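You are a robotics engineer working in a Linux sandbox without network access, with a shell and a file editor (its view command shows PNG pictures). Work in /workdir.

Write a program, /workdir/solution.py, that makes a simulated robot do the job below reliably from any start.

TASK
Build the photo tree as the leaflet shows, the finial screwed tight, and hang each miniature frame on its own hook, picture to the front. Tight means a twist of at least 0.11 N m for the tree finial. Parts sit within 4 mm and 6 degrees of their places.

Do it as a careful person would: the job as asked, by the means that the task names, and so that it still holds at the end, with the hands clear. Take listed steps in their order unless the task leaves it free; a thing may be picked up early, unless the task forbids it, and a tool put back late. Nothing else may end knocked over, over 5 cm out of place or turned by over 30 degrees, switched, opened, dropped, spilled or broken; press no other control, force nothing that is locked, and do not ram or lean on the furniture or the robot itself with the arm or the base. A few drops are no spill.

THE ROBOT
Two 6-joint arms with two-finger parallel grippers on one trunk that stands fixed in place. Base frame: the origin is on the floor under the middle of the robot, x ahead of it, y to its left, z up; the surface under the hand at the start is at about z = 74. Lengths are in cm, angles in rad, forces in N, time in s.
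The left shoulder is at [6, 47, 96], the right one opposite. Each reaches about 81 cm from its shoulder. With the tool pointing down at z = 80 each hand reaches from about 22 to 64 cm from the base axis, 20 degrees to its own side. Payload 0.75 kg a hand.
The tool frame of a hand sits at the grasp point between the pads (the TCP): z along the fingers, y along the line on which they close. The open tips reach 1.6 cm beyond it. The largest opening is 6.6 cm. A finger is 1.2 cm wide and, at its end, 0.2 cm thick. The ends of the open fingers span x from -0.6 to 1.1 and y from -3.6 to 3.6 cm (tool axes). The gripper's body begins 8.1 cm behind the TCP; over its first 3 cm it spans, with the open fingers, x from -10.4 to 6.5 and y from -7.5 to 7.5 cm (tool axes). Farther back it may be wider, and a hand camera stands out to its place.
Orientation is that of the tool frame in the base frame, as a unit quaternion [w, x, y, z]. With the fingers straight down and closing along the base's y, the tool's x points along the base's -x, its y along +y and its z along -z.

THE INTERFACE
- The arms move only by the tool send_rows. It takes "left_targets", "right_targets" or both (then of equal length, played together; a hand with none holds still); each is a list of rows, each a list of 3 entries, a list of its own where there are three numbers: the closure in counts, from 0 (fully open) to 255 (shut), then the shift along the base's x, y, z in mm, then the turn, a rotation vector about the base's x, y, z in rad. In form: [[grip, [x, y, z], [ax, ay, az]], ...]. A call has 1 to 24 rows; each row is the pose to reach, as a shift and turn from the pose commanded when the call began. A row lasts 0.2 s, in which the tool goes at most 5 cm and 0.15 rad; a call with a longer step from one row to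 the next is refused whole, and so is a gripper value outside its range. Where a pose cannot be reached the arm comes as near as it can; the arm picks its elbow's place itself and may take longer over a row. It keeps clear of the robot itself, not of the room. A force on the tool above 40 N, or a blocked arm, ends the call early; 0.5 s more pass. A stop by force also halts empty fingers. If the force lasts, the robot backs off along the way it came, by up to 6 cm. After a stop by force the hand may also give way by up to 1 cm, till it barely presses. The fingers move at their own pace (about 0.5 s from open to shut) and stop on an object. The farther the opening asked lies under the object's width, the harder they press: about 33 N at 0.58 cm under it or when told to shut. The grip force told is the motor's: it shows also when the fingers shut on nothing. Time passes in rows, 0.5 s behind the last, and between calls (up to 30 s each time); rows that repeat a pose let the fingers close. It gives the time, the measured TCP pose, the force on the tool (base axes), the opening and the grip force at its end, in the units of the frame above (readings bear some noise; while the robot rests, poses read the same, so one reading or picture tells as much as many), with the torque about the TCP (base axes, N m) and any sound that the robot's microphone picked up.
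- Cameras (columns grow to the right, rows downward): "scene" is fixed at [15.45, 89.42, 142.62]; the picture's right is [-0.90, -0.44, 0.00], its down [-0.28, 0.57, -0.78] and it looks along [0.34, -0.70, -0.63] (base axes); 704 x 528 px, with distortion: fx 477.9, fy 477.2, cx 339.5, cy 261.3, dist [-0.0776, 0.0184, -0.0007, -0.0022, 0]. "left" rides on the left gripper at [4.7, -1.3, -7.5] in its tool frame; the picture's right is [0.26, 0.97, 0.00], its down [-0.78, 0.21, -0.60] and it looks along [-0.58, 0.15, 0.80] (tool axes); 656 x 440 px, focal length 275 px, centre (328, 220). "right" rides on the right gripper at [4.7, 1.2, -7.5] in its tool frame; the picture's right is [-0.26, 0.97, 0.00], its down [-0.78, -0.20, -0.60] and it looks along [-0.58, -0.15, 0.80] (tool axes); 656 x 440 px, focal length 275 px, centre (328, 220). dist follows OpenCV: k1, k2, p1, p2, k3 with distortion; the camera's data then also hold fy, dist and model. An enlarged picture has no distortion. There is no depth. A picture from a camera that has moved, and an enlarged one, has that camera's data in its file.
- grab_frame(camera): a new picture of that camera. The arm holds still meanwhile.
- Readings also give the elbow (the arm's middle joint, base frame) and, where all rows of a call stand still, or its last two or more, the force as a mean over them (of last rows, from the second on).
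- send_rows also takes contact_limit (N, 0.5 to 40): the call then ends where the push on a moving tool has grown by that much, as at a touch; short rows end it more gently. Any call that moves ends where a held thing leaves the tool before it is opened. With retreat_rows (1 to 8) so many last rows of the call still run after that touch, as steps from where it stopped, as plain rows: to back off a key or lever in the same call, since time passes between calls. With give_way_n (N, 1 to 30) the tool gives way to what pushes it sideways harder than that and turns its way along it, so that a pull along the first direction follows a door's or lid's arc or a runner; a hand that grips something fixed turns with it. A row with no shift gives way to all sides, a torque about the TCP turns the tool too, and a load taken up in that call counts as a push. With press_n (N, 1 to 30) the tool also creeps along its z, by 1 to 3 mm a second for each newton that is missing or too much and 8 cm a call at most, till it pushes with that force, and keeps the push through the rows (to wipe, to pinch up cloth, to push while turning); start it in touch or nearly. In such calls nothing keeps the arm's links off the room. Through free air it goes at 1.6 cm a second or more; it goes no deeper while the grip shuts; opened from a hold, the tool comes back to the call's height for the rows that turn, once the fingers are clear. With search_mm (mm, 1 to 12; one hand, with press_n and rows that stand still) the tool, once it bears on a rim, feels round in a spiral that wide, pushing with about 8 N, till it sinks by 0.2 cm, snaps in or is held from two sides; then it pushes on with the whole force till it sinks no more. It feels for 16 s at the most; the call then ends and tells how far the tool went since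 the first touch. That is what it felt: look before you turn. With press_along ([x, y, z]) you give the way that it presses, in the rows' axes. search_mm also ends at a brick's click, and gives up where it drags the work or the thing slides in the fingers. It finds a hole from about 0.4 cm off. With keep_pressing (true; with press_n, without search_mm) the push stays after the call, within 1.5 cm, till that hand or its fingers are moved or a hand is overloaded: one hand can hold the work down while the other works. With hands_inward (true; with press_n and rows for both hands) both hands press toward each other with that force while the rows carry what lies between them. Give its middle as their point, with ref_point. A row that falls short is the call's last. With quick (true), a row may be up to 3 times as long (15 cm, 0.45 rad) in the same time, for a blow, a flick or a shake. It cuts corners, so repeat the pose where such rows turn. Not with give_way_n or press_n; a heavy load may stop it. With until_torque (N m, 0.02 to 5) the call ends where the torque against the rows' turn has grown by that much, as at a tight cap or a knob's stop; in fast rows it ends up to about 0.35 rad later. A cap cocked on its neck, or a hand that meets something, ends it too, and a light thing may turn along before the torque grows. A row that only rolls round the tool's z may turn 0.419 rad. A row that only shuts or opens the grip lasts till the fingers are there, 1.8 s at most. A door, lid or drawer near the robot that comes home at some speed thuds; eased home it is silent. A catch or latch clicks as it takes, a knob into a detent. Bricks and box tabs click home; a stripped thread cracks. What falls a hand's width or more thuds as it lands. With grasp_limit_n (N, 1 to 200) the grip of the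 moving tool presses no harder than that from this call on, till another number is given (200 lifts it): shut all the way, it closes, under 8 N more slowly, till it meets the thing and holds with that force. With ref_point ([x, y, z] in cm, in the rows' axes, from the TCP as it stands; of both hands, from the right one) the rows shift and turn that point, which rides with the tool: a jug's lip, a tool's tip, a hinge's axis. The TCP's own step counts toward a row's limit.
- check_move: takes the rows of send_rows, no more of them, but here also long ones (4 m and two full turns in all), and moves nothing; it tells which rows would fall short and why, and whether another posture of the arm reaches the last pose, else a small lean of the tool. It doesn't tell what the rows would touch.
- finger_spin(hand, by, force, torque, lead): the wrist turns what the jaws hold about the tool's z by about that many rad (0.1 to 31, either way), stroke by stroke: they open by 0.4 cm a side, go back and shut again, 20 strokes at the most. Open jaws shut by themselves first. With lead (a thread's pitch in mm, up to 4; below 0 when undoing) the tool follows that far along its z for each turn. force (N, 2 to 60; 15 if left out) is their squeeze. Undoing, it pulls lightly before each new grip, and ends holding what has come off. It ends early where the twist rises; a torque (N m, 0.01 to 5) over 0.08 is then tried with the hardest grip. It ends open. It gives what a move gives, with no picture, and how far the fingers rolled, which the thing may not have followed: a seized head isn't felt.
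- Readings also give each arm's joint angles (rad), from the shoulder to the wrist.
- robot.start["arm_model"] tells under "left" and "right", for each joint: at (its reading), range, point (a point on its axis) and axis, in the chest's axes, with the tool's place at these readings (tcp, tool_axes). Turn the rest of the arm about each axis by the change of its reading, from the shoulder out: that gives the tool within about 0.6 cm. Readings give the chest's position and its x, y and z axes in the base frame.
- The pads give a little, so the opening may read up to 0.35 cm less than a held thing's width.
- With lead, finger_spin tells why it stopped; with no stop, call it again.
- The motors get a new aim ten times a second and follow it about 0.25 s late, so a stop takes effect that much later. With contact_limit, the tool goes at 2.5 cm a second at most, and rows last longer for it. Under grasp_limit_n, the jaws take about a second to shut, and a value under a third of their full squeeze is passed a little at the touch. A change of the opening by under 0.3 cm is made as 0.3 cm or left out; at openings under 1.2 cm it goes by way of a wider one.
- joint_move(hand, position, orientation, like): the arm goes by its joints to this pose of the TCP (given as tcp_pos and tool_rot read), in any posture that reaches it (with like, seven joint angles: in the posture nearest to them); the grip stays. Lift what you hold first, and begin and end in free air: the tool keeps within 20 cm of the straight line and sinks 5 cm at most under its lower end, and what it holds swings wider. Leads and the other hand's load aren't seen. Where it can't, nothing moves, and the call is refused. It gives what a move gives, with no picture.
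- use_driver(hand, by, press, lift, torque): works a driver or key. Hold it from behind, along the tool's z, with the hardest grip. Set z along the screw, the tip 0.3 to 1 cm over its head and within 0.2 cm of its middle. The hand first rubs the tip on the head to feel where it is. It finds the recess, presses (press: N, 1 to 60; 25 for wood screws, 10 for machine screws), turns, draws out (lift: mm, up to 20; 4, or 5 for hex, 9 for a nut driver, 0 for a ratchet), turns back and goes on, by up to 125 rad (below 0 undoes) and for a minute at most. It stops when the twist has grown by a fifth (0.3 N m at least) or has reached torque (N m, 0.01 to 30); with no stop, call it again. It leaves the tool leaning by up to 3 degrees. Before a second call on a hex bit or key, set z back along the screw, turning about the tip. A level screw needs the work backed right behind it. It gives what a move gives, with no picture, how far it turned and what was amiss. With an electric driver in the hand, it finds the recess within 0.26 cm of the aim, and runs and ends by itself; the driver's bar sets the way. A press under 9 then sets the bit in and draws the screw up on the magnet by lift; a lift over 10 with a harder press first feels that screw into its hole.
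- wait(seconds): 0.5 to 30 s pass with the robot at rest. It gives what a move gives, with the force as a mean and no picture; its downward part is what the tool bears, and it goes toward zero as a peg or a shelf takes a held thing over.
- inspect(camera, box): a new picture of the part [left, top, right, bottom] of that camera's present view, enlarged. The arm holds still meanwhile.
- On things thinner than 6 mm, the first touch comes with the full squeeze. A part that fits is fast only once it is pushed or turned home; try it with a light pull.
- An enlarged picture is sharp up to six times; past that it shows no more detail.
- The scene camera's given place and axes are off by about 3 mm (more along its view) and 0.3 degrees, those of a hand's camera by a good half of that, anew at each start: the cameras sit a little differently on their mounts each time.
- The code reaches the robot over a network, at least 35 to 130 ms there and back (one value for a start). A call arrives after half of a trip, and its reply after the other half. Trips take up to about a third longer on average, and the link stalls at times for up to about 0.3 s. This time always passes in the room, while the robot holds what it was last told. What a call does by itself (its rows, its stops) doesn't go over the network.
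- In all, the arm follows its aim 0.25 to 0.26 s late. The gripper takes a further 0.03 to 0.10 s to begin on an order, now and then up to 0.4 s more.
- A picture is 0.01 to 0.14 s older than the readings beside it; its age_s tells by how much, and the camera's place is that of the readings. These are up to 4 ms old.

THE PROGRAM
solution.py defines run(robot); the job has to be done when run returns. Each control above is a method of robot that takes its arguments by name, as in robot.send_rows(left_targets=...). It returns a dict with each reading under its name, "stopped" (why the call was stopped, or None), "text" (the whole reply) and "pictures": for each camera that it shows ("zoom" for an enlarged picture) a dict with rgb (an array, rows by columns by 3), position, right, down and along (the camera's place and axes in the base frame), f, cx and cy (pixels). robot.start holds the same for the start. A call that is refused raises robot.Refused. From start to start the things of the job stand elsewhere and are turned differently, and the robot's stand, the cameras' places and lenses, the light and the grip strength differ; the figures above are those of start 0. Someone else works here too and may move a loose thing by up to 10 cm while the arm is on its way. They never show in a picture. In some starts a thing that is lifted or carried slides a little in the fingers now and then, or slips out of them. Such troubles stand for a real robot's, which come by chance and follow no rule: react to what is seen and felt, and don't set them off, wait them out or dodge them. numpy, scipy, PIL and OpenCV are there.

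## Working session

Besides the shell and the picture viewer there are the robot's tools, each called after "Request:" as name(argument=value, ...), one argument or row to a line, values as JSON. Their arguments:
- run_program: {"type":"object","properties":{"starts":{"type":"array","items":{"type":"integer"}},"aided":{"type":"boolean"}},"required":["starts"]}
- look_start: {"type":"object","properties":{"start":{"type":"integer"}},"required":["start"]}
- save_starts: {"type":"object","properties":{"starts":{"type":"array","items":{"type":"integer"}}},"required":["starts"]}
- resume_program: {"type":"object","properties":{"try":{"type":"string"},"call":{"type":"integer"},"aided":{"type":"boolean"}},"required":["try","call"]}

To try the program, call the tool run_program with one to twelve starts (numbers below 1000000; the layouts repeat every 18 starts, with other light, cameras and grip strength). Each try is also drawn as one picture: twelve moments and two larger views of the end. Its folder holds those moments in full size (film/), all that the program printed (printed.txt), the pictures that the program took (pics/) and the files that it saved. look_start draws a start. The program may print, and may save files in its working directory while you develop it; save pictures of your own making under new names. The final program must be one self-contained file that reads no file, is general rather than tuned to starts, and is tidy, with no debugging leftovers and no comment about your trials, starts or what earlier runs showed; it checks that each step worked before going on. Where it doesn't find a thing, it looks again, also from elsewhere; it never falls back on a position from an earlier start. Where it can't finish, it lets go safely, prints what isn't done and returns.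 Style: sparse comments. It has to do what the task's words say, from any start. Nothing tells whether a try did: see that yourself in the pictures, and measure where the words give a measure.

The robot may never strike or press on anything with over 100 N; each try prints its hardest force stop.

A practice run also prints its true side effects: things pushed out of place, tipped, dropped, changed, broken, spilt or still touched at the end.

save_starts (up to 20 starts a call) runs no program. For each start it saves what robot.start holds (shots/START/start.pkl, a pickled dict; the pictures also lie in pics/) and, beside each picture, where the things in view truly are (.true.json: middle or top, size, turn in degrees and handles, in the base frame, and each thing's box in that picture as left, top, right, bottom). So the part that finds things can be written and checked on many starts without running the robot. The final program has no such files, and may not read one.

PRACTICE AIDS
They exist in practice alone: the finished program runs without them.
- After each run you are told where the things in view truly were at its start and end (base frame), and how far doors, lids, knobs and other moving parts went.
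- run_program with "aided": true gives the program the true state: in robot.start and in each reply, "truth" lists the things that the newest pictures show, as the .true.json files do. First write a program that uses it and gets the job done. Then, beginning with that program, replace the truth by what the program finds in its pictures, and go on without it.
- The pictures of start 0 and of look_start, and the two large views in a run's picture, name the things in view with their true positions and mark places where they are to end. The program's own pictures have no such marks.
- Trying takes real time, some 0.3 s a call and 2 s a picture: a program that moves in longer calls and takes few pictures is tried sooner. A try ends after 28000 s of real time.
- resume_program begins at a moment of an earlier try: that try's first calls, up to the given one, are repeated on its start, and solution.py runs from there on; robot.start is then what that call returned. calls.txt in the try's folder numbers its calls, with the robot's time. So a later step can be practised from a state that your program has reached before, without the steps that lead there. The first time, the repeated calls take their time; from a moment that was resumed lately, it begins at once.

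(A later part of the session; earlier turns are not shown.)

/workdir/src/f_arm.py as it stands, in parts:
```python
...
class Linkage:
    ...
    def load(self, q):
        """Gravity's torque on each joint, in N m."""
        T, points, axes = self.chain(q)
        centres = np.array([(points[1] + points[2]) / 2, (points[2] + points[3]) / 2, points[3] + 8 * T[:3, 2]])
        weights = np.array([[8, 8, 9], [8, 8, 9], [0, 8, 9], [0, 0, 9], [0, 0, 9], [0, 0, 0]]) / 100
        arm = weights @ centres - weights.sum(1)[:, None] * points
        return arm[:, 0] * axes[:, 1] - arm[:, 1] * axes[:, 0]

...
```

```bash
cd /workdir; sed -n 361,700p src/j_job.py
```

```text
                self.park(self.other(arm))
                self.travel(arm, path[0], path, 0.01)
                before = part.T
                self.watch(arm, outline_of(part), [part])
                path = pose(part.T[:3, 3] - before[:3, 3]) @ path
                arm.settle(path[1], 0.12, tries=3, touching=True)
                arm.line(path[4], 0.5, touching=True)
                arm.line(path[5])
                raise Missing(part)

    def stops_for(self, part, yaws=(0, 180)):
        """Where the part may wait for another grip."""
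        board, turns, stops = self.frame_board, [turn(Z, yaw) for yaw in yaws], []
        if part.kind == "frame":
            stops = [hook(self.parts[name], side) for name, side in HOOKS.values()]
            stops += [peg(board, shift(*at, BOARD_TOP) @ R, 1.0, 0.5) for at in HOLDERS for R in turns]
            others = np.array([apply(t.T, t.model.centre) for t in self.things if t.kind == "frame" and t is not part])
            stops = [stop for stop in stops if norm(others - apply(stop.T, part.model.centre)).min() > 4]
        if part.kind == "plate":
            stops = [peg(board, shift(*PLATE_SPOT, BOARD_TOP) @ R, 0.8) for R in turns]
        return stops + (self.free_spots(part) if part.tumbled or not stops else [])

    def goals_for(self, name):
        parts = self.parts
        if name in HOOKS:
            return [hook(parts[HOOKS[name][0]], HOOKS[name][1])]
        if name == "plate":
            return [peg(self.foot, shift(0, SLOT_Y, FOOT_TOP - SLOT_DEPTH), SLOT_DEPTH)]
        if name == "finial":
            return [stud(parts["threaded trunk"])]
        owner, height, depth = STACK[name]
        square = 90 * round((yaw_of(self.foot.T) - yaw_of(parts[owner].T)) / 90)
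        turns = (0, 90, 180, 270) if parts[name].kind == "trunk" else (0,)
        return [peg(parts[owner], shift(z=height) @ turn(Z, square + a), depth, 3 * (a > 0)) for a in turns]

    def rehearse(self, site, bound):
        """What the job would cost with the foot at this site. The steps that are most often cramped come first."""
        kept, whole = [(t, t.parent, t.local) for t in self.things], 0
        for name in ("finial", "plate", "threaded trunk", "long", *HOOKS):
            self.foot.local = site
            for earlier in ORDER[:ORDER.index(name)]:
                goal = self.goals_for(earlier)[0]
                self.parts[earlier].parent, self.parts[earlier].local = goal.owner, goal.seat
            part, goals = self.parts[name], self.goals_for(name)
            found = self.plan(part, goals, [], 0) if part.kind in ("frame", "plate") else Planner(self, part).plan(goals[0], goals[:1])
            whole += found[-1] * (1.5 if name == "plate" else 0.5) if found else 60
            if name == "finial":
                whole += min(1.5 * self.spinner(goals[0].T)[0], 100)
                whole += 20 * (not Planner(self, part).plan(self.berth_of(part), [self.berth_of(part)]))
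            for thing, parent, local in kept:
                thing.parent, thing.local = parent, local
            if whole > bound:
                break
        return whole

    def choose_site(self):
        """Where the foot should stand so that both arms reach what they have to."""
        room = Room(self, self.left, [t for t in self.things if t.kind != "board"])
        best, least, front = self.foot.T, np.inf, max(self.table.T[0, 3] + 7.2, 36.5)
        for x, reach, yaw in grid(front + np.array([0, 1.5, 3]), (51, 52, 50, 52.6, 49), (20, 12)):
            y = self.left.shoulder[1] - np.sqrt(max(reach ** 2 - (x - self.left.shoulder[0]) ** 2, 0))
            site = pose((x, y, TABLE)) @ turn(Z, yaw - 90)
            if room.to_things(FOOT, site, 1) > 0.7:
                cost = self.rehearse(site, least - yaw / 5) + yaw / 5
                note("site", x, y, yaw, f"{cost:.1f}")  #D
                if cost < least:
                    best, least = site, cost
        return best

    def spinner(self, T):
        """Cost, arm and grasp for turning a finial at this pose: upright, the wrist wound back for a stroke."""
        options = []
        for arm in self.arms:
            grasp = Grasp(Z * 2.0, X, -Z, 0, 2.56, 0, 0.9, pinch=Z * 0.7)
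            wound = np.nan_to_num(arm.angles(T @ grasp.T)[0, 5]) * arm.side - STROKE / 2
            grasp.T = grasp.T @ turn(Z, wound / DEG)
            options.append((arm.strain(np.array([T @ grasp.T @ shift(z=-back) for back in (0, 2.6)])).max(0)[0], arm, grasp))
        return min(options, key=lambda option: option[0])

    def stroke(self, arm, steps):
        """Turn the gripped finial by one stroke of the wrist. Tells whether it came tight."""
        twists = [0, 0]
        for _ in range(steps):
            arm.roll(STROKE / steps, 0.1 / steps)
            twists.append(arm.twist())
            if twists[-1] > 0.26 or min(twists[-3:]) > 0.17:
                note("tight", np.round(twists[2:], 2))  #D
                return True
        note("stroke", np.round(twists[2:], 2), arm.opening)  #D
        return False

    def screw(self):
        finial = self.parts["finial"]
        _, arm, grasp = self.spinner(finial.T)
        self.grip(arm, finial, grasp, [], 2.6, squeeze=24)
        try:
            for _ in range(16):
                wound = arm.q[5]
                if self.stroke(arm, 3 if finial.local[2, 3] > TRUNK_TOP + HUB_TOP + 0.2 else 15):
                    snap(self, "tight")  #D
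                    arm.roll(-0.5)
                    return self.untwist(arm)
                arm.jaws(grasp.wide)
                arm.roll((arm.q[5] - wound) * arm.side)
                finial.nudge(np.r_[0, 0, -0.07 * (finial.local[2, 3] > TRUNK_TOP + HUB_TOP), 0, 0, 0])
                finial.loosen(spread(0.02, 0.06, 0.3, 0))
                self.stir(0.2, 1.5)
                self.watch(arm, close_to(finial, 0 * Z, 3.3), [finial], False)
                note("finial at", np.round(finial.local[:3, 3] - Z * 7.5, 2), mm(gap(arm.T, finial.T @ grasp.T)), self.twists())  #D
                arm.settle(finial.T @ grasp.T, 0.12)
                arm.jaws(0)
            raise Trouble("the finial does not come tight")
        finally:
            self.let_go(arm, grasp.wide + 0.7, 2.6)

    def untwist(self, arm):
        """Tightening winds up the play in the stem. Turn the branches square with the foot, the lowest first."""
        def measured(spin):
            self.stir(0.2, spin)
            self.look(self.scene, np.vstack([outline_of(self.parts[name]) for name in KNOTS]))
            self.look(arm.camera)
            note("twists", self.twists(), arm.twist())  #D
            return self.twists()

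        twists = measured(3)
        for level, (within, lead) in enumerate(((2, 1), (2, 1), (1.2, 0))):
            for _ in range(7):
                angle = np.clip(twists[level] + lead * np.sign(twists[level]), twists[-1] - 13, twists[-1] + 13)
                if abs(twists[level]) < within or abs(angle) < 1:
                    break
                arm.roll(angle * DEG)
                for name in ("upper trunk", "threaded trunk"):
                    self.parts[name].nudge(np.r_[0, 0, 0, 0, 0, -angle * DEG / 2])
                twists = measured(0.5 + abs(angle) / 4)

    def drag(self, goal):
        """Slide the foot by its tenon toward the goal. It is too heavy to lift."""
        foot, d = self.foot, gap(goal, self.foot.T)
        start, *stops = [Berth("table", self.table, inv(self.table.T) @ nudged(foot.T, d * share), [0 * Z], 15 * (1 - share))
                         for share in (0, 1, 0.8, 0.6, 0.4, 0.2)]
        planner = Planner(self, foot)
        for _, grasp in planner.options:
            grasp.cost -= abs(unit(d[:3]) @ (foot.T @ grasp.T)[:3, 1])
        found = planner.plan(start, stops)
        if not found:
            raise Trouble("the foot is out of reach")
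        arm, grasp, goal = *found[:2], found[2].T
        if not grasp.firm:
            goal = nudged(foot.T, d * (0.35, 0.35, 0, 0, 0, 0))
        self.grip(arm, foot, grasp, [goal], squeeze=200 if grasp.firm else 14)
        foot.pass_to(arm, spread(0.1, 0.01, 0.1, 1))
        try:
            for _ in range(3):
                d = gap(goal, foot.T) * (1, 1, 1, 0, 0, 1)
                if norm(d[:2]) > 0.4 or abs(d[5]) > 3 * DEG:
                    arm.line(nudged(foot.T, d) @ inv(foot.local), 0.8, touching=True)
                    note("drag", mm(gap(foot.T, goal)), arm.reply[arm.name + "_wrist_force"], arm.opening)  #D
            arm.slack_off()
        finally:
            foot.put(None, pose(np.r_[foot.T[:2, 3], TABLE], levelled(foot.T)), np.zeros(6))
            self.let_go(arm, grasp.wide)
            self.lose(foot)
        if not self.pin_down(foot, foot.T, []):
            raise Missing(foot)
        note("foot", mm(gap(foot.T, goal)))  #D

    def place_foot(self):
        self.site = self.choose_site() if self.site is None else self.site
        for _ in range(7):
            goal, d = self.site, gap(self.site, self.foot.T)
            if norm(d[:2]) < 0.8 and abs(d[5]) < 4 * DEG:
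                return
            if norm(d[:2]) < 9 * abs(d[5]):
                # The grip can turn the foot only while it slides, so it goes out and back.
                room, half = Room(self, self.left, [self.foot]), goal @ turn(Z, -d[5] / DEG / 2)
                goal = max((pose(way * 6 * abs(d[5])) @ half for way in around(Z, X, 45) if way[0] > -0.1),
                           key=lambda T: room.to_things(FOOT, T, 1))
                d = gap(goal, self.foot.T)
            sweep = [nudged(self.foot.T, d * share) for share in np.linspace(0.1, 1, 10)]
            for part in [t for t in self.things if t.parent is None and t.kind not in ("board", "foot")]:
                if in_way(part.model, part.T, sweep, 0.8):
                    self.set_down(*self.bring(part, self.free_spots(part, sweep)))
            self.drag(goal)

    def seated(self, name):
        part, point = self.parts[name], pose(BAIL if name in HOOKS else 0 * Z)
        room = {"frame": (0.5, 1.3, 0.5, 20, 20, 35), "finial": (0.4, 0.4, 0.8, 12, 12, 360)}.get(part.kind, (0.3, 0.3, 0.3, 6, 6, 10))
        return part in self.things and any(
            part.parent is goal.owner and (abs(gap(part.local @ point, goal.seat @ point)) < room * spread(1, 1, 1, 1)).all()
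            for goal in self.goals_for(name))

    def square_up(self):
        """Take the tree by its finial and set the stem upright, the branches square with the foot."""
        finial = self.parts["finial"]
        _, arm, grasp = self.spinner(finial.T)
        self.grip(arm, finial, grasp, [], 2.6, squeeze=24)
        try:
            tool = inv(finial.T) @ arm.T
            self.assume_upright()
            arm.settle(finial.T @ tool, 0.15, tries=3, touching=True)
            self.untwist(arm)
        finally:
            self.let_go(arm, grasp.wide + 0.7, 2.6)
        self.follow_tree(arm.camera)

    def straighten(self, name):
        """If a frame hangs askew or off the middle of its hook, set it right there. Tells whether it was touched."""
        frame, goal = self.parts[name], self.goals_for(name)[0]
        miss = gap(frame.local, goal.seat)
        found = (abs(miss[1]) > 0.35 or abs(miss[5]) > 5 * DEG) and Planner(self, frame).plan(self.berth_of(frame), [goal])
        if found:
            note("straighten", name, mm(miss), found[0].name, found[-1])  #D
            self.done.remove(name)
            self.hold(found[0], frame, found[1], goal)
            self.set_down(found[0], goal)
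        return bool(found)

    def inspect(self):
        """Look the finished tree over from two sides. Tells whether it stands as it should."""
        self.review()
        self.look(self.gaze(apply(self.foot.T, 16 * Z), 28) or self.scene)
        for arm in self.arms:
            self.park(arm)
        self.look(self.scene, np.vstack([outline_of(thing) for thing in self.tree()]))
        snap(self, "inspected")  #D
        self.done = [name for name in self.done if name not in HOOKS or self.seated(name)]
        top = inv(self.foot.T) @ self.parts["finial"].T
        note("FINAL", np.round(top[:2, 3], 2), self.twists(), [mm(gap(self.parts[n].local, self.goals_for(n)[0].seat))[[1, 5]].round().tolist() for n in HOOKS], len(self.done))  #D
        if norm(top[:2, 3]) > 0.3 or abs(self.twists()).max() > 3.5:
            self.square_up()
            return False
        if not set(ORDER) <= set(self.done):
            return False
        self.touch_ups += 1
        return self.touch_ups > 2 or not any([self.straighten(name) for name in HOOKS])

    def mount(self, name):
        if not self.seated(name):
            self.set_down(*self.bring(self.parts[name], self.goals_for(name)))
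        if not self.seated(name):
            raise Trouble(f"the {name} does not sit right")
        if name == "finial":
            snap(self, "on stud")  #D
            self.screw()

    def relocate(self, thing):
        """Find a thing again, first near its last place."""
        note("RELOCATE", thing.name)  #D
        centre = apply(thing.T, thing.model.centre)
        berths = self.homes(thing) + [thing.berth] * bool(thing.berth)
        if thing.name in ORDER and all(name in self.done for name in ORDER[:min(ORDER.index(thing.name), len(STACK))]):
            berths += self.goals_for(thing.name) + [b for b in self.stops_for(thing, [0]) if b.kind != "table"]
        near = [apply(berth.T, thing.model.centre) for berth in berths]
        self.locate(thing, [np.vstack([patch(centre, 13)] + [p for p in near if norm((p - centre)[:2]) < 13])], berths)
        if thing.name in self.done and (thing is self.foot and not self.tree() or thing is not self.foot and not self.seated(thing.name)):
            self.done.remove(thing.name)

    def review(self):
        """Look over the whole workplace and find what is no longer where it was."""
        for thing in self.things:
            if thing.parent not in self.arms:
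                self.unsettle(thing, 0.15)
        if self.tree():
            self.follow_tree()
        amiss = []
        for group in ([t for t in self.things if t.T[1, 3] * side > -8] for side in (1, -1)):
            seen = self.look(self.scene, np.vstack([outline_of(t) for t in group]), 2)
            amiss += [t for t in group if t in seen and len(seen[t].P) > 12 and seen[t].match.mean() < 0.3 and t.parent not in self.arms]
            note("review", {t.name[:5]: f"{s.match.mean():.2f}" for t, s in seen.items() if s.match.mean() < 0.5})  #D
        for thing in sorted(set(amiss), key=lambda t: (t.kind not in ("board", "foot"), -t.T[2, 3])):
            seen = self.look(self.scene, outline_of(thing), 2)
            if thing in seen and seen[thing].match.mean() < 0.35 and not self.covered(thing):
                self.relocate(thing)

    def recover(self, trouble):
        """Get the hands free and learn how things stand."""
        for arm in self.arms:
            if arm.held and not arm.holds():
                part, arm.held = arm.held, None
                self.place(part, None, part.T, np.zeros(6))
                self.lose(part)
            if not arm.held and Room(self, arm).freedom(arm.true_angles(arm.q), arm.opening) < 1:
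                self.let_go(arm, min(arm.opening + 0.6, OPEN), 3)
        if isinstance(trouble, Missing) and trouble.args[0].parent not in self.arms and not self.covered(trouble.args[0]):
            self.lose(trouble.args[0])
        for arm in self.arms:
            self.park(arm)
        self.review()
        for thing in list(self.lost):
            self.relocate(thing)

    def work(self):
        """Go through the steps that are still to do."""
        for name in ["foot", *ORDER]:
            if name not in self.done:
                snap(self, name)  #D
                self.place_foot() if name == "foot" else self.mount(name)
                self.done.append(name)
        for arm in self.arms:
            self.park(arm)

    def give_up(self):
        for arm in self.arms:
                if arm.held:
                    self.set_down(*self.bring(arm.held, self.free_spots(arm.held)))
                if arm.held:
                    self.let_go(arm, OPEN, 2)
                self.park(arm)
        print("Not done:", ", ".join(name for name in ORDER if name not in self.done) or "the tree does not stand square")

    def build(self):
        trouble, setbacks = None, []
        while setbacks.count(len(self.done)) < 9 and len(setbacks) < 50:
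            try:
                if not self.surveyed:
                    self.survey()
                elif trouble:
                    self.recover(trouble)
                self.surveyed, trouble = True, None
                self.work()
                if self.inspect():
                    return
            except Exception as error:
                trouble = error
                _trouble(self, error)  #D
                snap(self, "trouble")  #D
            setbacks.append(len(self.done))
        self.give_up()


def run(robot):
    Job(robot).build()
```

```bash
cd /workdir; cat dev/make.py dev/ed.py dev/z_debug.py; cat dev/fake.py; cat /tmp/t4.py; cat dev/why.py
```

```text
# make.py [layout] [RUN:CALL] [extra.py]
import sys,base64; sys.path.insert(0,'/workdir/dev')
from common import *
def truth(s):
    out={}
    for k in (s,s+18):
        for f in glob.glob(f'/workdir/shots/{k}/pics/*.true.json'):
            for t in json.load(open(f))['things']: out.setdefault(t['name'],{a:t[a] for a in('centre','yaw','tilt')})
    if 'miniature board' not in out:
        spots=dict(zip(("purple", "red", "green", "blue", "yellow", "white"),[(x,y) for y in (1.05,9.57) for x in (-8.33,0,8.33)]))
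        n=next(n for n in spots if n+' miniature frame' in out); t=out[n+' miniature frame']; a=np.radians(t['yaw']); x,y=spots[n]
        out['miniature board']=dict(centre=[float(t['centre'][0]-x*np.cos(a)+y*np.sin(a)),float(t['centre'][1]-x*np.sin(a)-y*np.cos(a)),74.8],yaw=t['yaw'],tilt=0)
    return out
def build(extra=''):
    return source()+open('/workdir/dev/z_debug.py').read()+extra
def snapshot(spec):
    run,call=spec.split(':'); return pickle.load(open(rundir(run)+'/fits.pkl','rb'))[2][int(call)]
if __name__=='__main__':
    extra=''
    for f in sys.argv[1:]:
        if f.isdigit(): L=int(f); extra+=f'\n_LAYOUT={L}\nTRUTH={{{L}:{truth(L)!r}}}\n'
        if ':' in f: extra+=f'\n_BASE={f.split(":")[1]}\n_SNAP={base64.b64encode(snapshot(f))!r}\n'
        if f.endswith('.py'): extra+=open(f).read()
    open('/workdir/solution.py','w').write(build(extra))
def sub(path, a, b, n=1):
    path = path if '/' in path else __import__('glob').glob('/workdir/src/' + path + '_*')[0]
    s = open(path).read(); assert a in s, (path, a[:80]); open(path, 'w').write(s.replace(a, b, n))
def cut(path, a, b, new):
    """replace from the start of a up to the start of b"""
    path = path if '/' in path else __import__('glob').glob('/workdir/src/' + path + '_*')[0]
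    s = open(path).read(); i = s.index(a); j = s.index(b, i + 1) if b else len(s); open(path, 'w').write(s[:i] + new + s[j:])


import pickle as _pk, traceback as _tb, time as _time, io as _io, zlib as _z, base64 as _b64
_LOG, _NOTES, _FITS, _SNAPS = [], [], {}, {}
_BASE, _SNAP, _VERBOSE, _PICS = 0, None, False, [0]
def note(*a):
    s = f"[{_BASE + len(_LOG)}] " + " ".join(str(x) for x in a)
    _NOTES.append(s)
    if _VERBOSE: print(s)
def mm(d): return np.round(np.asarray(d) / spread(0.1, 0.1, 1, 1), 1)
np.set_printoptions(precision=2, suppress=True, linewidth=200)
def LAYOUT(robot): return robot.start["_layout"] if "_layout" in robot.start else _LAYOUT
def _named():
    out = {}
    for k, v in globals().items():
        if isinstance(v, Model) or (isinstance(v, type) and v.__module__ == Model.__module__): out[k] = v
        if k in ("BRANCHES", "FRAMES"): out.update({k + n: m for n, m in v.items()})
    return out
def _dump(job):
    ids = {id(v): k for k, v in _named().items()}; ids[id(job.robot)] = "robot"
    class P(_pk.Pickler):
        def persistent_id(s, o): return ids.get(id(o)) or ("none" if isinstance(o, (Model, Picture)) else None)
    for a in job.arms: a.reply = {k: v for k, v in a.reply.items() if k != "pictures"}
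    f = _io.BytesIO(); P(f).dump(job); return _z.compress(f.getvalue())
def _load(data, robot):
    names = dict(_named(), robot=robot, none=None)
    class U(_pk.Unpickler):
        def persistent_load(s, k): return names[k]
    return U(_io.BytesIO(_z.decompress(data))).load()
def snap(job, label=""):
    _SNAPS[_BASE + len(_LOG)] = _dump(job); note("SNAP", label)
class _Enough(BaseException): pass
def _trouble(job, error):
    where = " < ".join(f"{f.name}:{f.lineno}" for f in _tb.extract_tb(error.__traceback__)[::-1][:5])
    name = getattr(error.args[0] if error.args else None, "name", "")
    note("TROUBLE", repr(error)[:200], name, where)
    print("TROUBLE", _BASE + len(_LOG), job.done[-1:], name or repr(error)[:70], "" if isinstance(error, Trouble) else where)
class _Rec:
    def __init__(s, r): s._r = r; s.start = r.start; s.Refused = r.Refused
    def __getattr__(s, name):
        f = getattr(s._r, name)
        def call(**k):
            if len(_LOG) > 1900 or sum("nowhere" in l for l in _NOTES[-400:]) > 0: raise _Enough("enough")
            out = f(**k)
            d = dict(out)
            if d.get("pictures"):
                _PICS[0] += 1
                for c in d["pictures"].values(): c["call"] = _BASE + len(_LOG) + 1; c["index"] = _PICS[0]
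                d["pictures"] = {n: {a: b for a, b in c.items() if a != "rgb"} for n, c in d["pictures"].items()}
            _LOG.append((name, k, d))
            return out
        return call
_fit = fit
def fit(belief, picture, *a, **k):
    S = _fit(belief, picture, *a, **k)
    _FITS[_BASE + len(_LOG)] = (_PICS[0], picture.eye.name, [(t.name, picture.project(apply(t.T, s.P))[0].astype(np.float32), s.match.astype(np.float16)) for t, s in S.items()])
    return S
def _script(job): job.build()
_run = run
def run(robot):
    t = _time.time()
    try:
        if _SNAP: _script(_load(_b64.b64decode(_SNAP), _Rec(robot)))
        else: _run(_Rec(robot))
    except (Exception, _Enough):
        _e = " < ".join(f"{f.name}:{f.lineno}" for f in _tb.extract_tb(__import__("sys").exc_info()[2])[::-1][:6]) + " " + _tb.format_exc().splitlines()[-1][:200]; note("CRASH", _e); print("CRASH", _e)
    finally:
        _pk.dump((robot.start, _LOG), open("log.pkl", "wb"))
        _pk.dump((_BASE, _FITS, _SNAPS), open("fits.pkl", "wb"))
        open("notes.txt", "w").write("\n".join(_NOTES) + "\n")
        print("calls", len(_LOG), "wall", round(_time.time() - t), "cpu", round(_time.process_time()))
Thing.pivot = Berth.pivot = None
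Thing.tumbled = False
Grasp.firm = True
_load0 = _load
def _load(data, robot):
    job = _load0(data, robot)
    for t in job.things + job.lost: t.__dict__.setdefault("failed", [])
    return job
Job.touch_ups = 0
# an ideal robot without pictures, for trying plans offline
import sys,time; sys.path.insert(0,'/workdir/dev')
from make import *
exec(build()); TRUTH={s:truth(s) for s in range(18)}; _VERBOSE=len(sys.argv)==2; snap=lambda *a:0
class Fake:
    class Refused(Exception): pass
    def __init__(s,st):
        s.start=pickle.load(open(f'/workdir/shots/{st}/start.pkl','rb')); s.start['_layout']=st%18; s.r=dict(s.start); s.rows=0; s.calls=0
    def send_rows(s,left_targets=None,right_targets=None,**k):
        h='left' if left_targets else 'right'; rows=left_targets or right_targets; a=getattr(s.job,h); assert len(rows)<=24
        last=np.zeros(6); s.calls+=1; s.rows+=len(rows)
        for r in rows:
            d=np.r_[np.array(r[1])/10,r[2]]; assert norm((d-last)[:3])<5 and norm(rotvec(rot(d[3:])@rot(last[3:]).T))<0.15; last=d
        aim=s.aims[-1]; sag,band=a.play(a.q); q=a.q
        for _ in range(3): sag,band=a.play(q); q=np.clip(a.q,aim+sag-0.85*band,aim+sag+0.85*band)
        T=a.chain(q)[0]; s.r=dict(s.r); s.r[h+'_joint angles']=np.insert(q,2,0); s.r[h+'_tcp_pos']=T[:3,3]; s.r[h+'_tool_rot']=np.roll(Rotation.from_matrix(T[:3,:3]).as_quat(),1)
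        s.r[h+'_grip_width']=max(np.interp(rows[-1][0],COUNTS[1][::-1],COUNTS[0][::-1]),s.width if rows[-1][0]==255 else 0); s.r['stopped']=None; s.r['text']=''; s.r[h+'_ft_torque']=[0,0,0.3]
        return s.r
    def joint_move(s,hand,like,**k): s.aims=[np.delete(like,2)]; return s.send_rows(**{hand+'_targets':[[getattr(s.job,hand).count,[0,0,0],[0,0,0]]]})
    def finger_spin(s,**k): s.r["text"]=""; return s.r
_send=Arm.send
def send(a,aims,**k): a.robot.aims=aims; _send(a,aims,**k)
Arm.send=send
class Good:
    match=np.ones(30); P=match
class Dry(Job):
    def look(s,*a,**k): return {t:Good for t in s.things}
    def gaze(s,*a,**k): return None
    def pin_down(s,t,T,b): s.place(t,None,T,np.zeros(6)); return True
    def read_face(s,*a): pass
    def shoot(s,*a): pass
    def grip(s,arm,part,grasp,*a,**k): s.robot.width=grasp.width; Job.grip(s,arm,part,grasp,*a,**k)
    def survey(s):
        t=TRUTH[s.robot.start['_layout']]; z=np.zeros(6)
        def at(k,m,tilt=0):
            R=turn(Z,t[k]['yaw'])@turn(X,tilt); return pose(np.array(t[k]['centre'])-R[:3,:3]@m.centre,R)
        k=at('threaded trunk piece',THREADED_TRUNK)@inv(shift(*TRUNK_SPOTS['threaded trunk'],BOARD_TOP)); k[2,3]=TABLE; s.place(s.branch_board,None,k,z)
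        k=at('red miniature frame',FRAMES['red'])@inv(shift(*HOLDERS[1],BOARD_TOP)); k[2,3]=TABLE; s.place(s.frame_board,None,k,z)
        for n,a in TRUNK_SPOTS.items(): s.place(s.parts[n],s.branch_board,shift(*a,BOARD_TOP),z)
        for n,a in zip(("purple","red","green","blue","yellow","white","plate"),[*HOLDERS,PLATE_SPOT]): s.place(s.parts[n],s.frame_board,shift(*a,BOARD_TOP),z)
        for n,k in (('foot','tree foot'),('finial','tree finial'),*[(n,n+' branch') for n in KNOTS]):
            tilt=t[k]['tilt']; s.place(s.parts[n],None,at(k,s.parts[n].model,-113 if tilt==113 else tilt),z)
        s.table.local[:2,3]=s.foot.T[:2,3]-(25,0)
def dry(st):
    _NOTES.clear(); r=Fake(st); r.job=Dry(r); t=time.time()
    try: r.job.build()
    except Trouble as e: print('TROUBLE',st,repr(e))
    print(st,np.round(r.job.foot.T[:2,3],1),[l.split('plan ')[1][:32]+l[-5:] for l in _NOTES if ' plan ' in l and ('goal' not in l or float(l.split()[-1])>4) and 'plan red' not in l][::2],'calls',r.calls,'rows',r.rows,'cpu',round(time.time()-t))
    return r.job
if __name__=='__main__':
    for st in sys.argv[1:]: dry(int(st))
import sys,types,time; sys.path.insert(0,'/workdir/dev')
from make import *
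exec(build())
def lock2(picture, sights, root, N=4000, div=7, scale=1.2, keep=30, pen=0.003, dims=8):
    motion = np.concatenate([np.stack([s.slopes(np.tile(d, (len(s.P), 1))) for d in np.eye(2)], 1) @ (s.chain() @ root) for s in sights])
    some = RANDOM.permutation(len(motion))[:400]
    motion, u, normal = motion[some], *(np.vstack([getattr(s, a) for s in sights])[some] for a in ("u", "normal"))
    _, size, modes = np.linalg.svd(motion.reshape(2 * len(some), -1) / np.sqrt(len(some)), full_matrices=False)
    n = min(int((size > 1.5).sum()), dims)
    if not n: return np.zeros(len(root)), 3 * size[0] + 2
    flat = (motion @ modes[:n].T).reshape(-1, n).T
    shrink = int(np.clip(size[0] / div, 1, 5))
    def rate(draws): return picture.edge_score(u + (draws @ flat).reshape(len(draws), -1, 2), normal, shrink).mean(1) - pen * (draws ** 2).sum(1)
    draws = RANDOM.normal(size=(N, n)) * scale; draws[0] = 0
    best = draws[np.argsort(-rate(draws))[:keep]]
    for jitter, left in ((5,1),(4,1),(3,0.6),(2.5,0.6),(2,0.6),(1.5,0.5),(1,0.5),(0.7,0)):
        m = 1200 // len(best)
        noise = RANDOM.normal(size=(len(best), m, n)) * np.minimum(jitter * shrink / size[:n], 0.8); noise[:,0]=0
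        tried = best[:, None] + noise; score = rate(tried.reshape(-1, n)).reshape(len(best), m)
        best = tried[np.arange(len(best)), score.argmax(1)][np.argsort(-score.max(1))[:max(int(len(best)*left),1)]]
    lock2.info=(np.round(size[:n]),shrink,np.round(best[0],1))
    return best[0] @ modes[:n], 4.0 * shrink + 2
L=[l for l in pickle.load(open('/tmp/locks.pkl','rb')) if (l[0][-2:],l[1]) in (('46','right'),('49','right'),('51','left'),('57','right'),('66','right'),('53','right'))]
for kw in (dict(),dict(keep=60),dict(keep=60,pen=0.001),dict(keep=60,div=12),dict(keep=60,div=12,pen=0.0015,scale=1.4)):
  lock_on=lambda *a: lock2(*a,**kw); print(kw)
  for run,name,data,shot in L:
    job=_load(data,types.SimpleNamespace()); arm=getattr(job,name); eye=arm.camera; lens=job.lens(eye)
    arm.refine(camera_pose(shot)@inv(arm.mount),4); pic=Picture(shot,eye,lens.blockers); before=job.belief.save(); res=[]; t=time.time(); best=0
    for k in range(8):
        job.belief.restore(before)
        a=agreement(_fit(job.belief,pic,job.things,job.things)); res.append(a)
        if a>best: best,err,info=a,np.round(arm.error[:6]*1000),lock2.info
    print(' ',run[9:],name,np.round(res,2),err,'%.1fs'%((time.time()-t)/8),info if not kw or run[-2:]=='57' else '')
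# why.py RUN:CALL name : why the planner finds no way
import sys; sys.path.insert(0,'/workdir/dev')
from make import *
import types,time
exec(build())
def why(spec,name):
    job=_load(snapshot(spec),types.SimpleNamespace()); part=job.parts[name]
    print('==',spec,name,np.round(apply(part.T,part.model.centre),1),'axes',np.round(part.T[:3,:3].T,2).tolist(),'parent',getattr(part.parent,'name',None),'foot',np.round(job.foot.T[:2,3],1))
    holder=next((a for a in job.arms if a.held is part),None)
    P=Planner(job,part,holder); goals=job.goals_for(name)
    if not holder:
        start=job.berth_of(part); c=P.rough(start); ok=[i for i in np.flatnonzero(np.isfinite(c))]
        good=[i for i in ok if np.isfinite(P.squeeze(start,*P.options[i]))]
        print('options',len(c),'rough',len(ok),'fit',len(good))
    t=time.time(); f=job.plan(part,goals,[]); print(f and (f[0].name,f[2].kind,np.round(f[2].T[:3,3],1),round(f[3],1)),round(time.time()-t,1))
    return job
if __name__=='__main__':
    for a,b in zip(sys.argv[1::2],sys.argv[2::2]): why(a,b)
```

```bash
cd /workdir; for s in 46 49 51 52 53 57; do echo == $s; grep -E "TROUBLE|plan |site" runs/043_start$s/notes.txt | grep -v " site " | cut -c1-150 | grep -E "TROUBLE|peg|hook|table" | head -24; done
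```

```text
== 46
[129] plan long left ('table', array([49.9,  7.5, 74. ])) [ 0.    1.    0.    0.21  0.   -0.98] 11.6
[144] plan long left ('table', array([48.7,  8.4, 74. ])) [ 0.    1.    0.    0.21  0.   -0.98] 9.7
[635] plan red right ('hook', array([36.4, -3.6, 85. ])) [-1.    0.    0.    0.    0.67 -0.74] 5.2
[654] plan red right ('hook', array([36.4, -3.6, 85. ])) [-1.    0.01 -0.    0.01  0.66 -0.75] 4.9
[750] plan green right ('hook', array([36. , -3.5, 85.1])) [-1.    0.    0.    0.    0.67 -0.74] 5.3
[764] plan green right ('hook', array([36. , -3.6, 85.1])) [-1.    0.   -0.    0.    0.67 -0.74] 4.8
[892] TROUBLE Trouble('the white frame misses its hook')  hang:2019 < set_down:2031 < mount:2362 < work:2420 < build:2445
[951] TROUBLE Trouble('the yellow is nowhere to be seen')  locate:1629 < relocate:2377 < review:2396 < recover:2411 < build:2443
== 49
[323] TROUBLE Missing(<<run_path>.Thing object at 0x7f87e0aaadb0>) short shove:2132 < bring:2070 < mount:2362 < work:2420 < build:2445
[345] TROUBLE Missing(<<run_path>.Thing object at 0x7f87e0aaadb0>) short shove:2132 < bring:2070 < mount:2362 < work:2420 < build:2445
[366] TROUBLE Missing(<<run_path>.Thing object at 0x7f87e0aaadb0>) short shove:2132 < bring:2070 < mount:2362 < work:2420 < build:2445
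[386] TROUBLE Missing(<<run_path>.Thing object at 0x7f87e0aaadb0>) short shove:2132 < bring:2070 < mount:2362 < work:2420 < build:2445
[396] TROUBLE Trouble('no way to handle the short')  bring:2071 < mount:2362 < work:2420 < build:2445
[399] TROUBLE Trouble('no way to handle the short')  bring:2071 < mount:2362 < work:2420 < build:2445
[402] TROUBLE Trouble('no way to handle the short')  bring:2071 < mount:2362 < work:2420 < build:2445
[405] TROUBLE Trouble('no way to handle the short')  bring:2071 < mount:2362 < work:2420 < build:2445
[408] TROUBLE Trouble('no way to handle the short')  bring:2071 < mount:2362 < work:2420 < build:2445
== 51
[386] TROUBLE Stopped('the left arm fell short')  moved:956 < send:963 < jaws:1059 < let_go:1920 < leave:1927
[389] TROUBLE Trouble('no way to handle the plate')  bring:2071 < mount:2362 < work:2420 < build:2445
[392] TROUBLE Trouble('no way to handle the plate')  bring:2071 < mount:2362 < work:2420 < build:2445
[395] TROUBLE Trouble('no way to handle the plate')  bring:2071 < mount:2362 < work:2420 < build:2445
[398] TROUBLE Trouble('no way to handle the plate')  bring:2071 < mount:2362 < work:2420 < build:2445
[401] TROUBLE Trouble('no way to handle the plate')  bring:2071 < mount:2362 < work:2420 < build:2445
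[404] TROUBLE Trouble('no way to handle the plate')  bring:2071 < mount:2362 < work:2420 < build:2445
[407] TROUBLE Trouble('no way to handle the plate')  bring:2071 < mount:2362 < work:2420 < build:2445
[410] TROUBLE Trouble('no way to handle the plate')  bring:2071 < mount:2362 < work:2420 < build:2445
[413] TROUBLE Trouble('no way to handle the plate')  bring:2071 < mount:2362 < work:2420 < build:2445
== 52
[338] plan plate right ('peg', array([ 30.6, -16.1,  74.6])) [-1.    0.    0.    0.    0.1  -0.99] 16.7
[356] plan plate right ('peg', array([ 30.7, -16.1,  74.6])) [-1.    0.    0.   -0.    0.09 -1.  ] 16.4
[538] TROUBLE Missing(<<run_path>.Thing object at 0x7f247420ac50>) plate watch:1805 < leave:1930 < set_down:2038 < mount:2362 < work:2420
[546] TROUBLE Trouble('no way to handle the plate')  bring:2071 < mount:2362 < work:2420 < build:2445
[549] TROUBLE Trouble('no way to handle the plate')  bring:2071 < mount:2362 < work:2420 < build:2445
[552] TROUBLE Trouble('no way to handle the plate')  bring:2071 < mount:2362 < work:2420 < build:2445
[564] TROUBLE Missing(<<run_path>.Thing object at 0x7f247420ac50>) plate shove:2132 < bring:2070 < mount:2362 < work:2420 < build:2445
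[830] plan red right ('hook', array([35.2, 15.3, 85.2])) [-1.    0.    0.    0.    0.81 -0.59] 5.9
[849] plan red right ('hook', array([35.2, 15.3, 85.2])) [-1.    0.    0.    0.    0.81 -0.59] 5.5
[930] plan blue right ('peg', array([ 39.6, -15.9,  74.6])) [ 1.  0.  0.  0.  0. -1.] 8.0
[950] plan blue right ('peg', array([ 39.6, -15.9,  74.6])) [ 1.    0.   -0.01 -0.01 -0.   -1.  ] 6.6
[1024] TROUBLE Missing(<<run_path>.Thing object at 0x7f247422b5b0>) blue watch:1805 < measure:1949 < hang:2014 < set_down:2031 < mount:2362
[1031] plan blue right ('peg', array([ 40.7, -15.5,  74.6])) [-0.98  0.18 -0.02  0.05  0.2  -0.98] 5.8
[1054] TROUBLE Missing(<<run_path>.Thing object at 0x7f247422b5b0>) blue watch:1805 < measure:1949 < insert:1987 < set_down:2031 < bring:2080
[1082] TROUBLE Trouble('no way to handle the finial')  bring:2071 < mount:2362 < work:2420 < build:2445
[1203] TROUBLE Trouble('the threaded trunk is nowhere to be seen')  locate:1629 < relocate:2377 < review:2396 < recover:2411 < build:2443
== 53
[377] TROUBLE Missing(<<run_path>.Thing object at 0x7f860b91adb0>) short watch:1805 < measure:1949 < insert:1994 < set_down:2031 < mount:2362
[414] TROUBLE Missing(<<run_path>.Thing object at 0x7f860b91adb0>) short watch:1805 < measure:1949 < insert:1994 < set_down:2031 < mount:2362
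[452] TROUBLE Missing(<<run_path>.Thing object at 0x7f860b91adb0>) short watch:1805 < measure:1949 < insert:1994 < set_down:2031 < mount:2362
[493] plan plate right ('peg', array([ 31.4, -26.9,  74.6])) [-1.    0.    0.    0.    0.1  -0.99] 17.4
[510] plan plate right ('peg', array([ 31.4, -26.9,  74.6])) [-1.    0.01 -0.    0.    0.11 -0.99] 16.9
[571] TROUBLE Stopped('the right arm fell short')  moved:956 < send:963 < drive:1002 < settle:1029 < insert:1988
[593] TROUBLE Stopped('the right arm fell short')  moved:956 < send:963 < drive:1002 < line:1014 < sink:1957
[596] TROUBLE Trouble('no way to handle the plate')  bring:2071 < mount:2362 < work:2420 < build:2445
[599] TROUBLE Trouble('no way to handle the plate')  bring:2071 < mount:2362 < work:2420 < build:2445
[602] TROUBLE Trouble('no way to handle the plate')  bring:2071 < mount:2362 < work:2420 < build:2445
[605] TROUBLE Trouble('no way to handle the plate')  bring:2071 < mount:2362 < work:2420 < build:2445
[608] TROUBLE Trouble('no way to handle the plate')  bring:2071 < mount:2362 < work:2420 < build:2445
[611] TROUBLE Trouble('no way to handle the plate')  bring:2071 < mount:2362 < work:2420 < build:2445
[614] TROUBLE Trouble('no way to handle the plate')  bring:2071 < mount:2362 < work:2420 < build:2445
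== 57
[153] TROUBLE Stopped('stopped in row 9 (left hand): the held thing left the tool; the commanded pose is now the measured one')  moved:956 < send:963 
[645] plan red right ('hook', array([37.6, -3.4, 85.1])) [-1.    0.    0.    0.    0.67 -0.74] 6.0
[662] plan red right ('hook', array([37.6, -3.4, 85.1])) [-1.    0.    0.   -0.    0.67 -0.74] 4.9
[890] plan purple right ('peg', array([ 44.1, -26.3,  74.6])) [-1.  0.  0.  0.  0. -1.] 8.5
[908] plan purple right ('peg', array([ 44.1, -26.3,  74.6])) [-1.  0. -0.  0. -0. -1.] 7.9
[995] TROUBLE Missing(<<run_path>.Thing object at 0x7fe969e81de0>) purple watch:1805 < measure:1949 < coax:1967 < insert:1992 < set_down:2031
[998] plan purple right ('peg', array([ 44.2, -26.4,  74.6])) [-1.    0.08  0.05 -0.09 -0.54 -0.84] 7.9
[1071] TROUBLE Missing(<<run_path>.Thing object at 0x7fe969e81de0>) purple watch:1805 < measure:1949 < insert:1994 < set_down:2031 < bring:2080
[1074] plan purple right ('peg', array([ 44.2, -26.4,  74.6])) [-0.95  0.18  0.26 -0.31 -0.36 -0.88] 7.9
[1084] TROUBLE Missing(<<run_path>.Thing object at 0x7fe969e81de0>) purple watch:1805 < measure:1949 < insert:1984 < set_down:2031 < bring:2080
[1087] plan purple right ('peg', array([ 44.2, -26.4,  74.6])) [-0.95  0.19  0.24 -0.3  -0.36 -0.88] 8.0
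[1097] TROUBLE Missing(<<run_path>.Thing object at 0x7fe969e81de0>) purple watch:1805 < measure:1949 < insert:1984 < set_down:2031 < bring:2080
[1100] plan purple right ('peg', array([ 44.2, -26.4,  74.6])) [-0.97  0.1   0.24 -0.26 -0.31 -0.92] 8.0
[1110] TROUBLE Missing(<<run_path>.Thing object at 0x7fe969e81de0>) purple watch:1805 < measure:1949 < insert:1984 < set_down:2031 < bring:2080
[1113] plan purple right ('peg', array([ 44.2, -26.4,  74.6])) [-0.97  0.09  0.24 -0.26 -0.32 -0.91] 7.9
[1123] TROUBLE Missing(<<run_path>.Thing object at 0x7fe969e81de0>) purple watch:1805 < measure:1949 < insert:1984 < set_down:2031 < bring:2080
[1126] plan purple right ('peg', array([ 44.2, -26.4,  74.6])) [-0.97  0.1   0.23 -0.25 -0.3  -0.92] 7.9
[1136] TROUBLE Missing(<<run_path>.Thing object at 0x7fe969e81de0>) purple watch:1805 < measure:1949 < insert:1984 < set_down:2031 < bring:2080
[1139] plan purple right ('peg', array([ 44.2, -26.4,  74.6])) [-0.97  0.1   0.23 -0.25 -0.31 -0.92] 7.9
[1176] TROUBLE Missing(<<run_path>.Thing object at 0x7fe969e81de0>) purple watch:1805 < measure:1949 < coax:1967 < insert:1992 < set_down:2031
[1179] plan purple right ('peg', array([ 44.2, -26.4,  74.6])) [-0.97 -0.07  0.24 -0.16 -0.54 -0.83] 7.9
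[1200] TROUBLE Missing(<<run_path>.Thing object at 0x7fe969e81de0>) purple watch:1805 < measure:1949 < insert:1987 < set_down:2031 < bring:2080
```

```bash
cd /workdir; ls runs/043_start52 runs/043_start52/film | head -40; grep -E "site|edge|foot" runs/043_start52/notes.txt | cut -c1-140 | head -40; grep -n "ASTRAY" -A1 runs/043_start51/notes.txt runs/043_start53/notes.txt | cut -c1-520
```

```text
runs/043_start52:
calls.txt
film
film.png
fits.pkl
log.pkl
notes.txt
pics
printed.txt
solution.py

runs/043_start52/film:
00_0s.png
01_36s.png
02_105s.png
03_190s.png
04_302s.png
05_418s.png
06_644s.png
07_883s.png
08_1091s.png
09_1276s.png
10_1574s.png
11_1833s.png
[40] candidate foot [44.6 11.4 74. ] 0.72 scene
[44] pinned foot [44.5 11.5 75.8] -90 0 [0.86, 0.82]
[46] edge [22.   11.55] [44.5  11.57]
[77] SNAP foot
[77] site 36.5 6.125191131945336 20.0 99.2
[77] site 36.5 6.125191131945336 12.0 48.6
[77] site 36.5 4.884088517521079 20.0 65.2
[77] site 36.5 4.884088517521079 12.0 63.6
[77] site 36.5 7.379929328684938 20.0 99.2
[77] site 36.5 7.379929328684938 12.0 45.7
[77] site 36.5 4.145478651605494 20.0 66.0
[77] site 36.5 4.145478651605494 12.0 64.4
[77] site 36.5 8.649641461910683 20.0 92.6
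[77] site 36.5 8.649641461910683 12.0 46.7
[77] site 38.0 7.288540696670438 20.0 99.2
[77] site 38.0 7.288540696670438 12.0 100.1
[77] site 38.0 6.012196936161608 20.0 99.5
[77] site 38.0 6.012196936161608 12.0 99.8
[77] site 38.0 8.581254575402909 20.0 41.4
[77] site 38.0 8.581254575402909 12.0 91.6
[77] site 38.0 5.253622911682498 20.0 41.8
[77] site 38.0 5.253622911682498 12.0 64.4
[77] site 38.0 9.892049369441054 20.0 42.0
[77] site 38.0 9.892049369441054 12.0 42.2
[77] site 39.5 8.5454814098525 20.0 41.4
[77] site 39.5 8.5454814098525 12.0 92.0
[77] site 39.5 7.228779249311444 20.0 41.3
[77] site 39.5 7.228779249311444 12.0 100.2
[77] site 39.5 9.881945094065074 20.0 42.3
[77] site 39.5 9.881945094065074 12.0 42.1
[77] site 39.5 6.447441511046428 20.0 41.7
[77] site 39.5 6.447441511046428 12.0 100.9
[77] site 39.5 11.240385908122555 20.0 42.1
[77] site 39.5 11.240385908122555 12.0 62.7
[81] confirm foot 0.86 [0.  0.2 0. ]
[85] confirm foot 0.85 [-0.  0.  0.]
[89] gripped foot 0.88 0.9 [ 1.  -0.7 -0.2  0.3  0.1 -0. ]
[98] pinned foot [39.5  7.5 75.8] -70 0 [0.83, 0.85]
[98] foot [-0.5  3.1  0.  -0.  -0.   0.2]
[1058] review {'blue': '0.26', 'lower': '0.23', 'upper': '0.26', 'threa': '0.42', 'long': '0.48', 'middl': '0.40', 'short': '0.30', 'finia':
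runs/043_start51/notes.txt:177:[386] ASTRAY [-0.01  0.04 -0.   -0.    0.03 -0.01] [ 0.85  0.23  1.56  0.34  0.85 -0.65] dth: 2.48
runs/043_start51/notes.txt-178-right_grip_force: 0.1
--
runs/043_start53/notes.txt:340:[570] ASTRAY [-0.    0.02  0.02  0.01 -0.    0.  ] [ 1.21  0.8   1.3  -0.39  0.76 -1.84]  hand out of reach, approached as far as the arm can: row 5 (row 5: the arm would meet the robot's body; short by 0.3 cm and 0.0 rad)
runs/043_start53/notes.txt-341-right joints allow a turn about the tool's z of: [0.0, 0.0]
--
runs/043_start53/notes.txt:356:[592] ASTRAY [ 0.    0.04 -0.01 -0.01  0.01 -0.  ] [ 1.21  0.8   1.33 -0.41  0.72 -1.82]  hand out of reach, approached as far as the arm can: row 3 (row 3: the arm would meet the robot's body; short by 0.4 cm and 0.017 rad)
runs/043_start53/notes.txt-357-right joints allow a turn about the tool's z of: [0.0, 0.0]
```

View /workdir/start0/pics/000_scene.png

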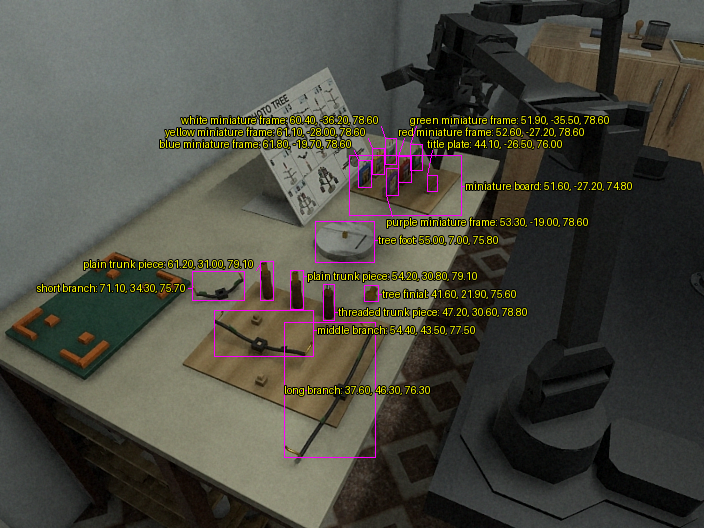

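```bash
cd /workdir; cat > /tmp/a.py <<'E'
import pickle,sys
s,L=pickle.load(open('runs/043_start51/log.pkl','rb'))
for i in (383,384,385,386):
    n,k,r=L[i]; print(i+1,n,str(k)[:300]); print(r['text'][:700]); print('--')
E
python3 /tmp/a.py; grep -c ASTRAY runs/04[23]_*/notes.txt | tr '\n' ' '
```

```text
384 inspect {'camera': 'left', 'box': [177, 29, 486, 236]}
2.12 times; it has an f, cx and cy of its own
--
385 inspect {'camera': 'scene', 'box': [184, 138, 301, 226]}
5.87 times; it has an f, cx and cy of its own
--
386 send_rows {'left_targets': [[109, [0.0, 0.0, 0.0], [0.0, 0.0, 0.0]], [109, [0.0, 0.0, 0.0], [0.0, 0.0, 0.0]]]}
t: 532.8
left_tcp_pos: [36.36, 4.86, 100.71]
left_tool_rot: [0.228, 0.595, 0.751, -0.174]
left_wrist_force: [2.9, -2.8, 3.2]
left_mean force: [2.25, -1.75, 2.04]
left_ft_torque: [0.21, 0.28, -0.14]
left_grip_width: 3.75
left_grip_force: 0.1
left_joint angles: [0.85, 0.23, 0.0, 1.557, 0.337, 0.853, -0.646]
left_elbow: [14.3, 37.5, 123.9]
left hand out of reach, approached as far as the arm can: row 1 (row 1: the arm can't take that pose from this posture; short by 0.0 cm and 0.052 rad)
right_tcp_pos: [16.34, -38.33, 96.48]
right_tool_rot: [0.27, -0.329, 0.9, 0.097]
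right_wrist_force: [0.3, 0.8, -0.1]
right_mean force: [-0.02, -0.25, -0.03]
right_ft_torque: [0.01, 0.0, 0.0]
right_grip_width: 2
--
387 inspect {'camera': 'scene', 'box': [175, 157, 326, 270]}
4.59 times; it has an f, cx and cy of its own
--
runs/042_start36/notes.txt:2 runs/042_start37/notes.txt:0 runs/042_start38/notes.txt:2 runs/042_start39/notes.txt:0 runs/042_start40/notes.txt:2 runs/042_start41/notes.txt:2 runs/042_start42/notes.txt:6 runs/042_start44/notes.txt:0 runs/042_start45/notes.txt:2 runs/042_start47/notes.txt:1 runs/042_start48/notes.txt:2 runs/042_start50/notes.txt:0 runs/043_start43/notes.txt:0 runs/043_start46/notes.txt:0 runs/043_start49/notes.txt:0 runs/043_start51/notes.txt:1 runs/043_start52/notes.txt:0 runs/043_start53/notes.txt:2 runs/043_start57/notes.txt:1 runs/043_start66/notes.txt:1 runs/043_start68/notes.txt:0 
```

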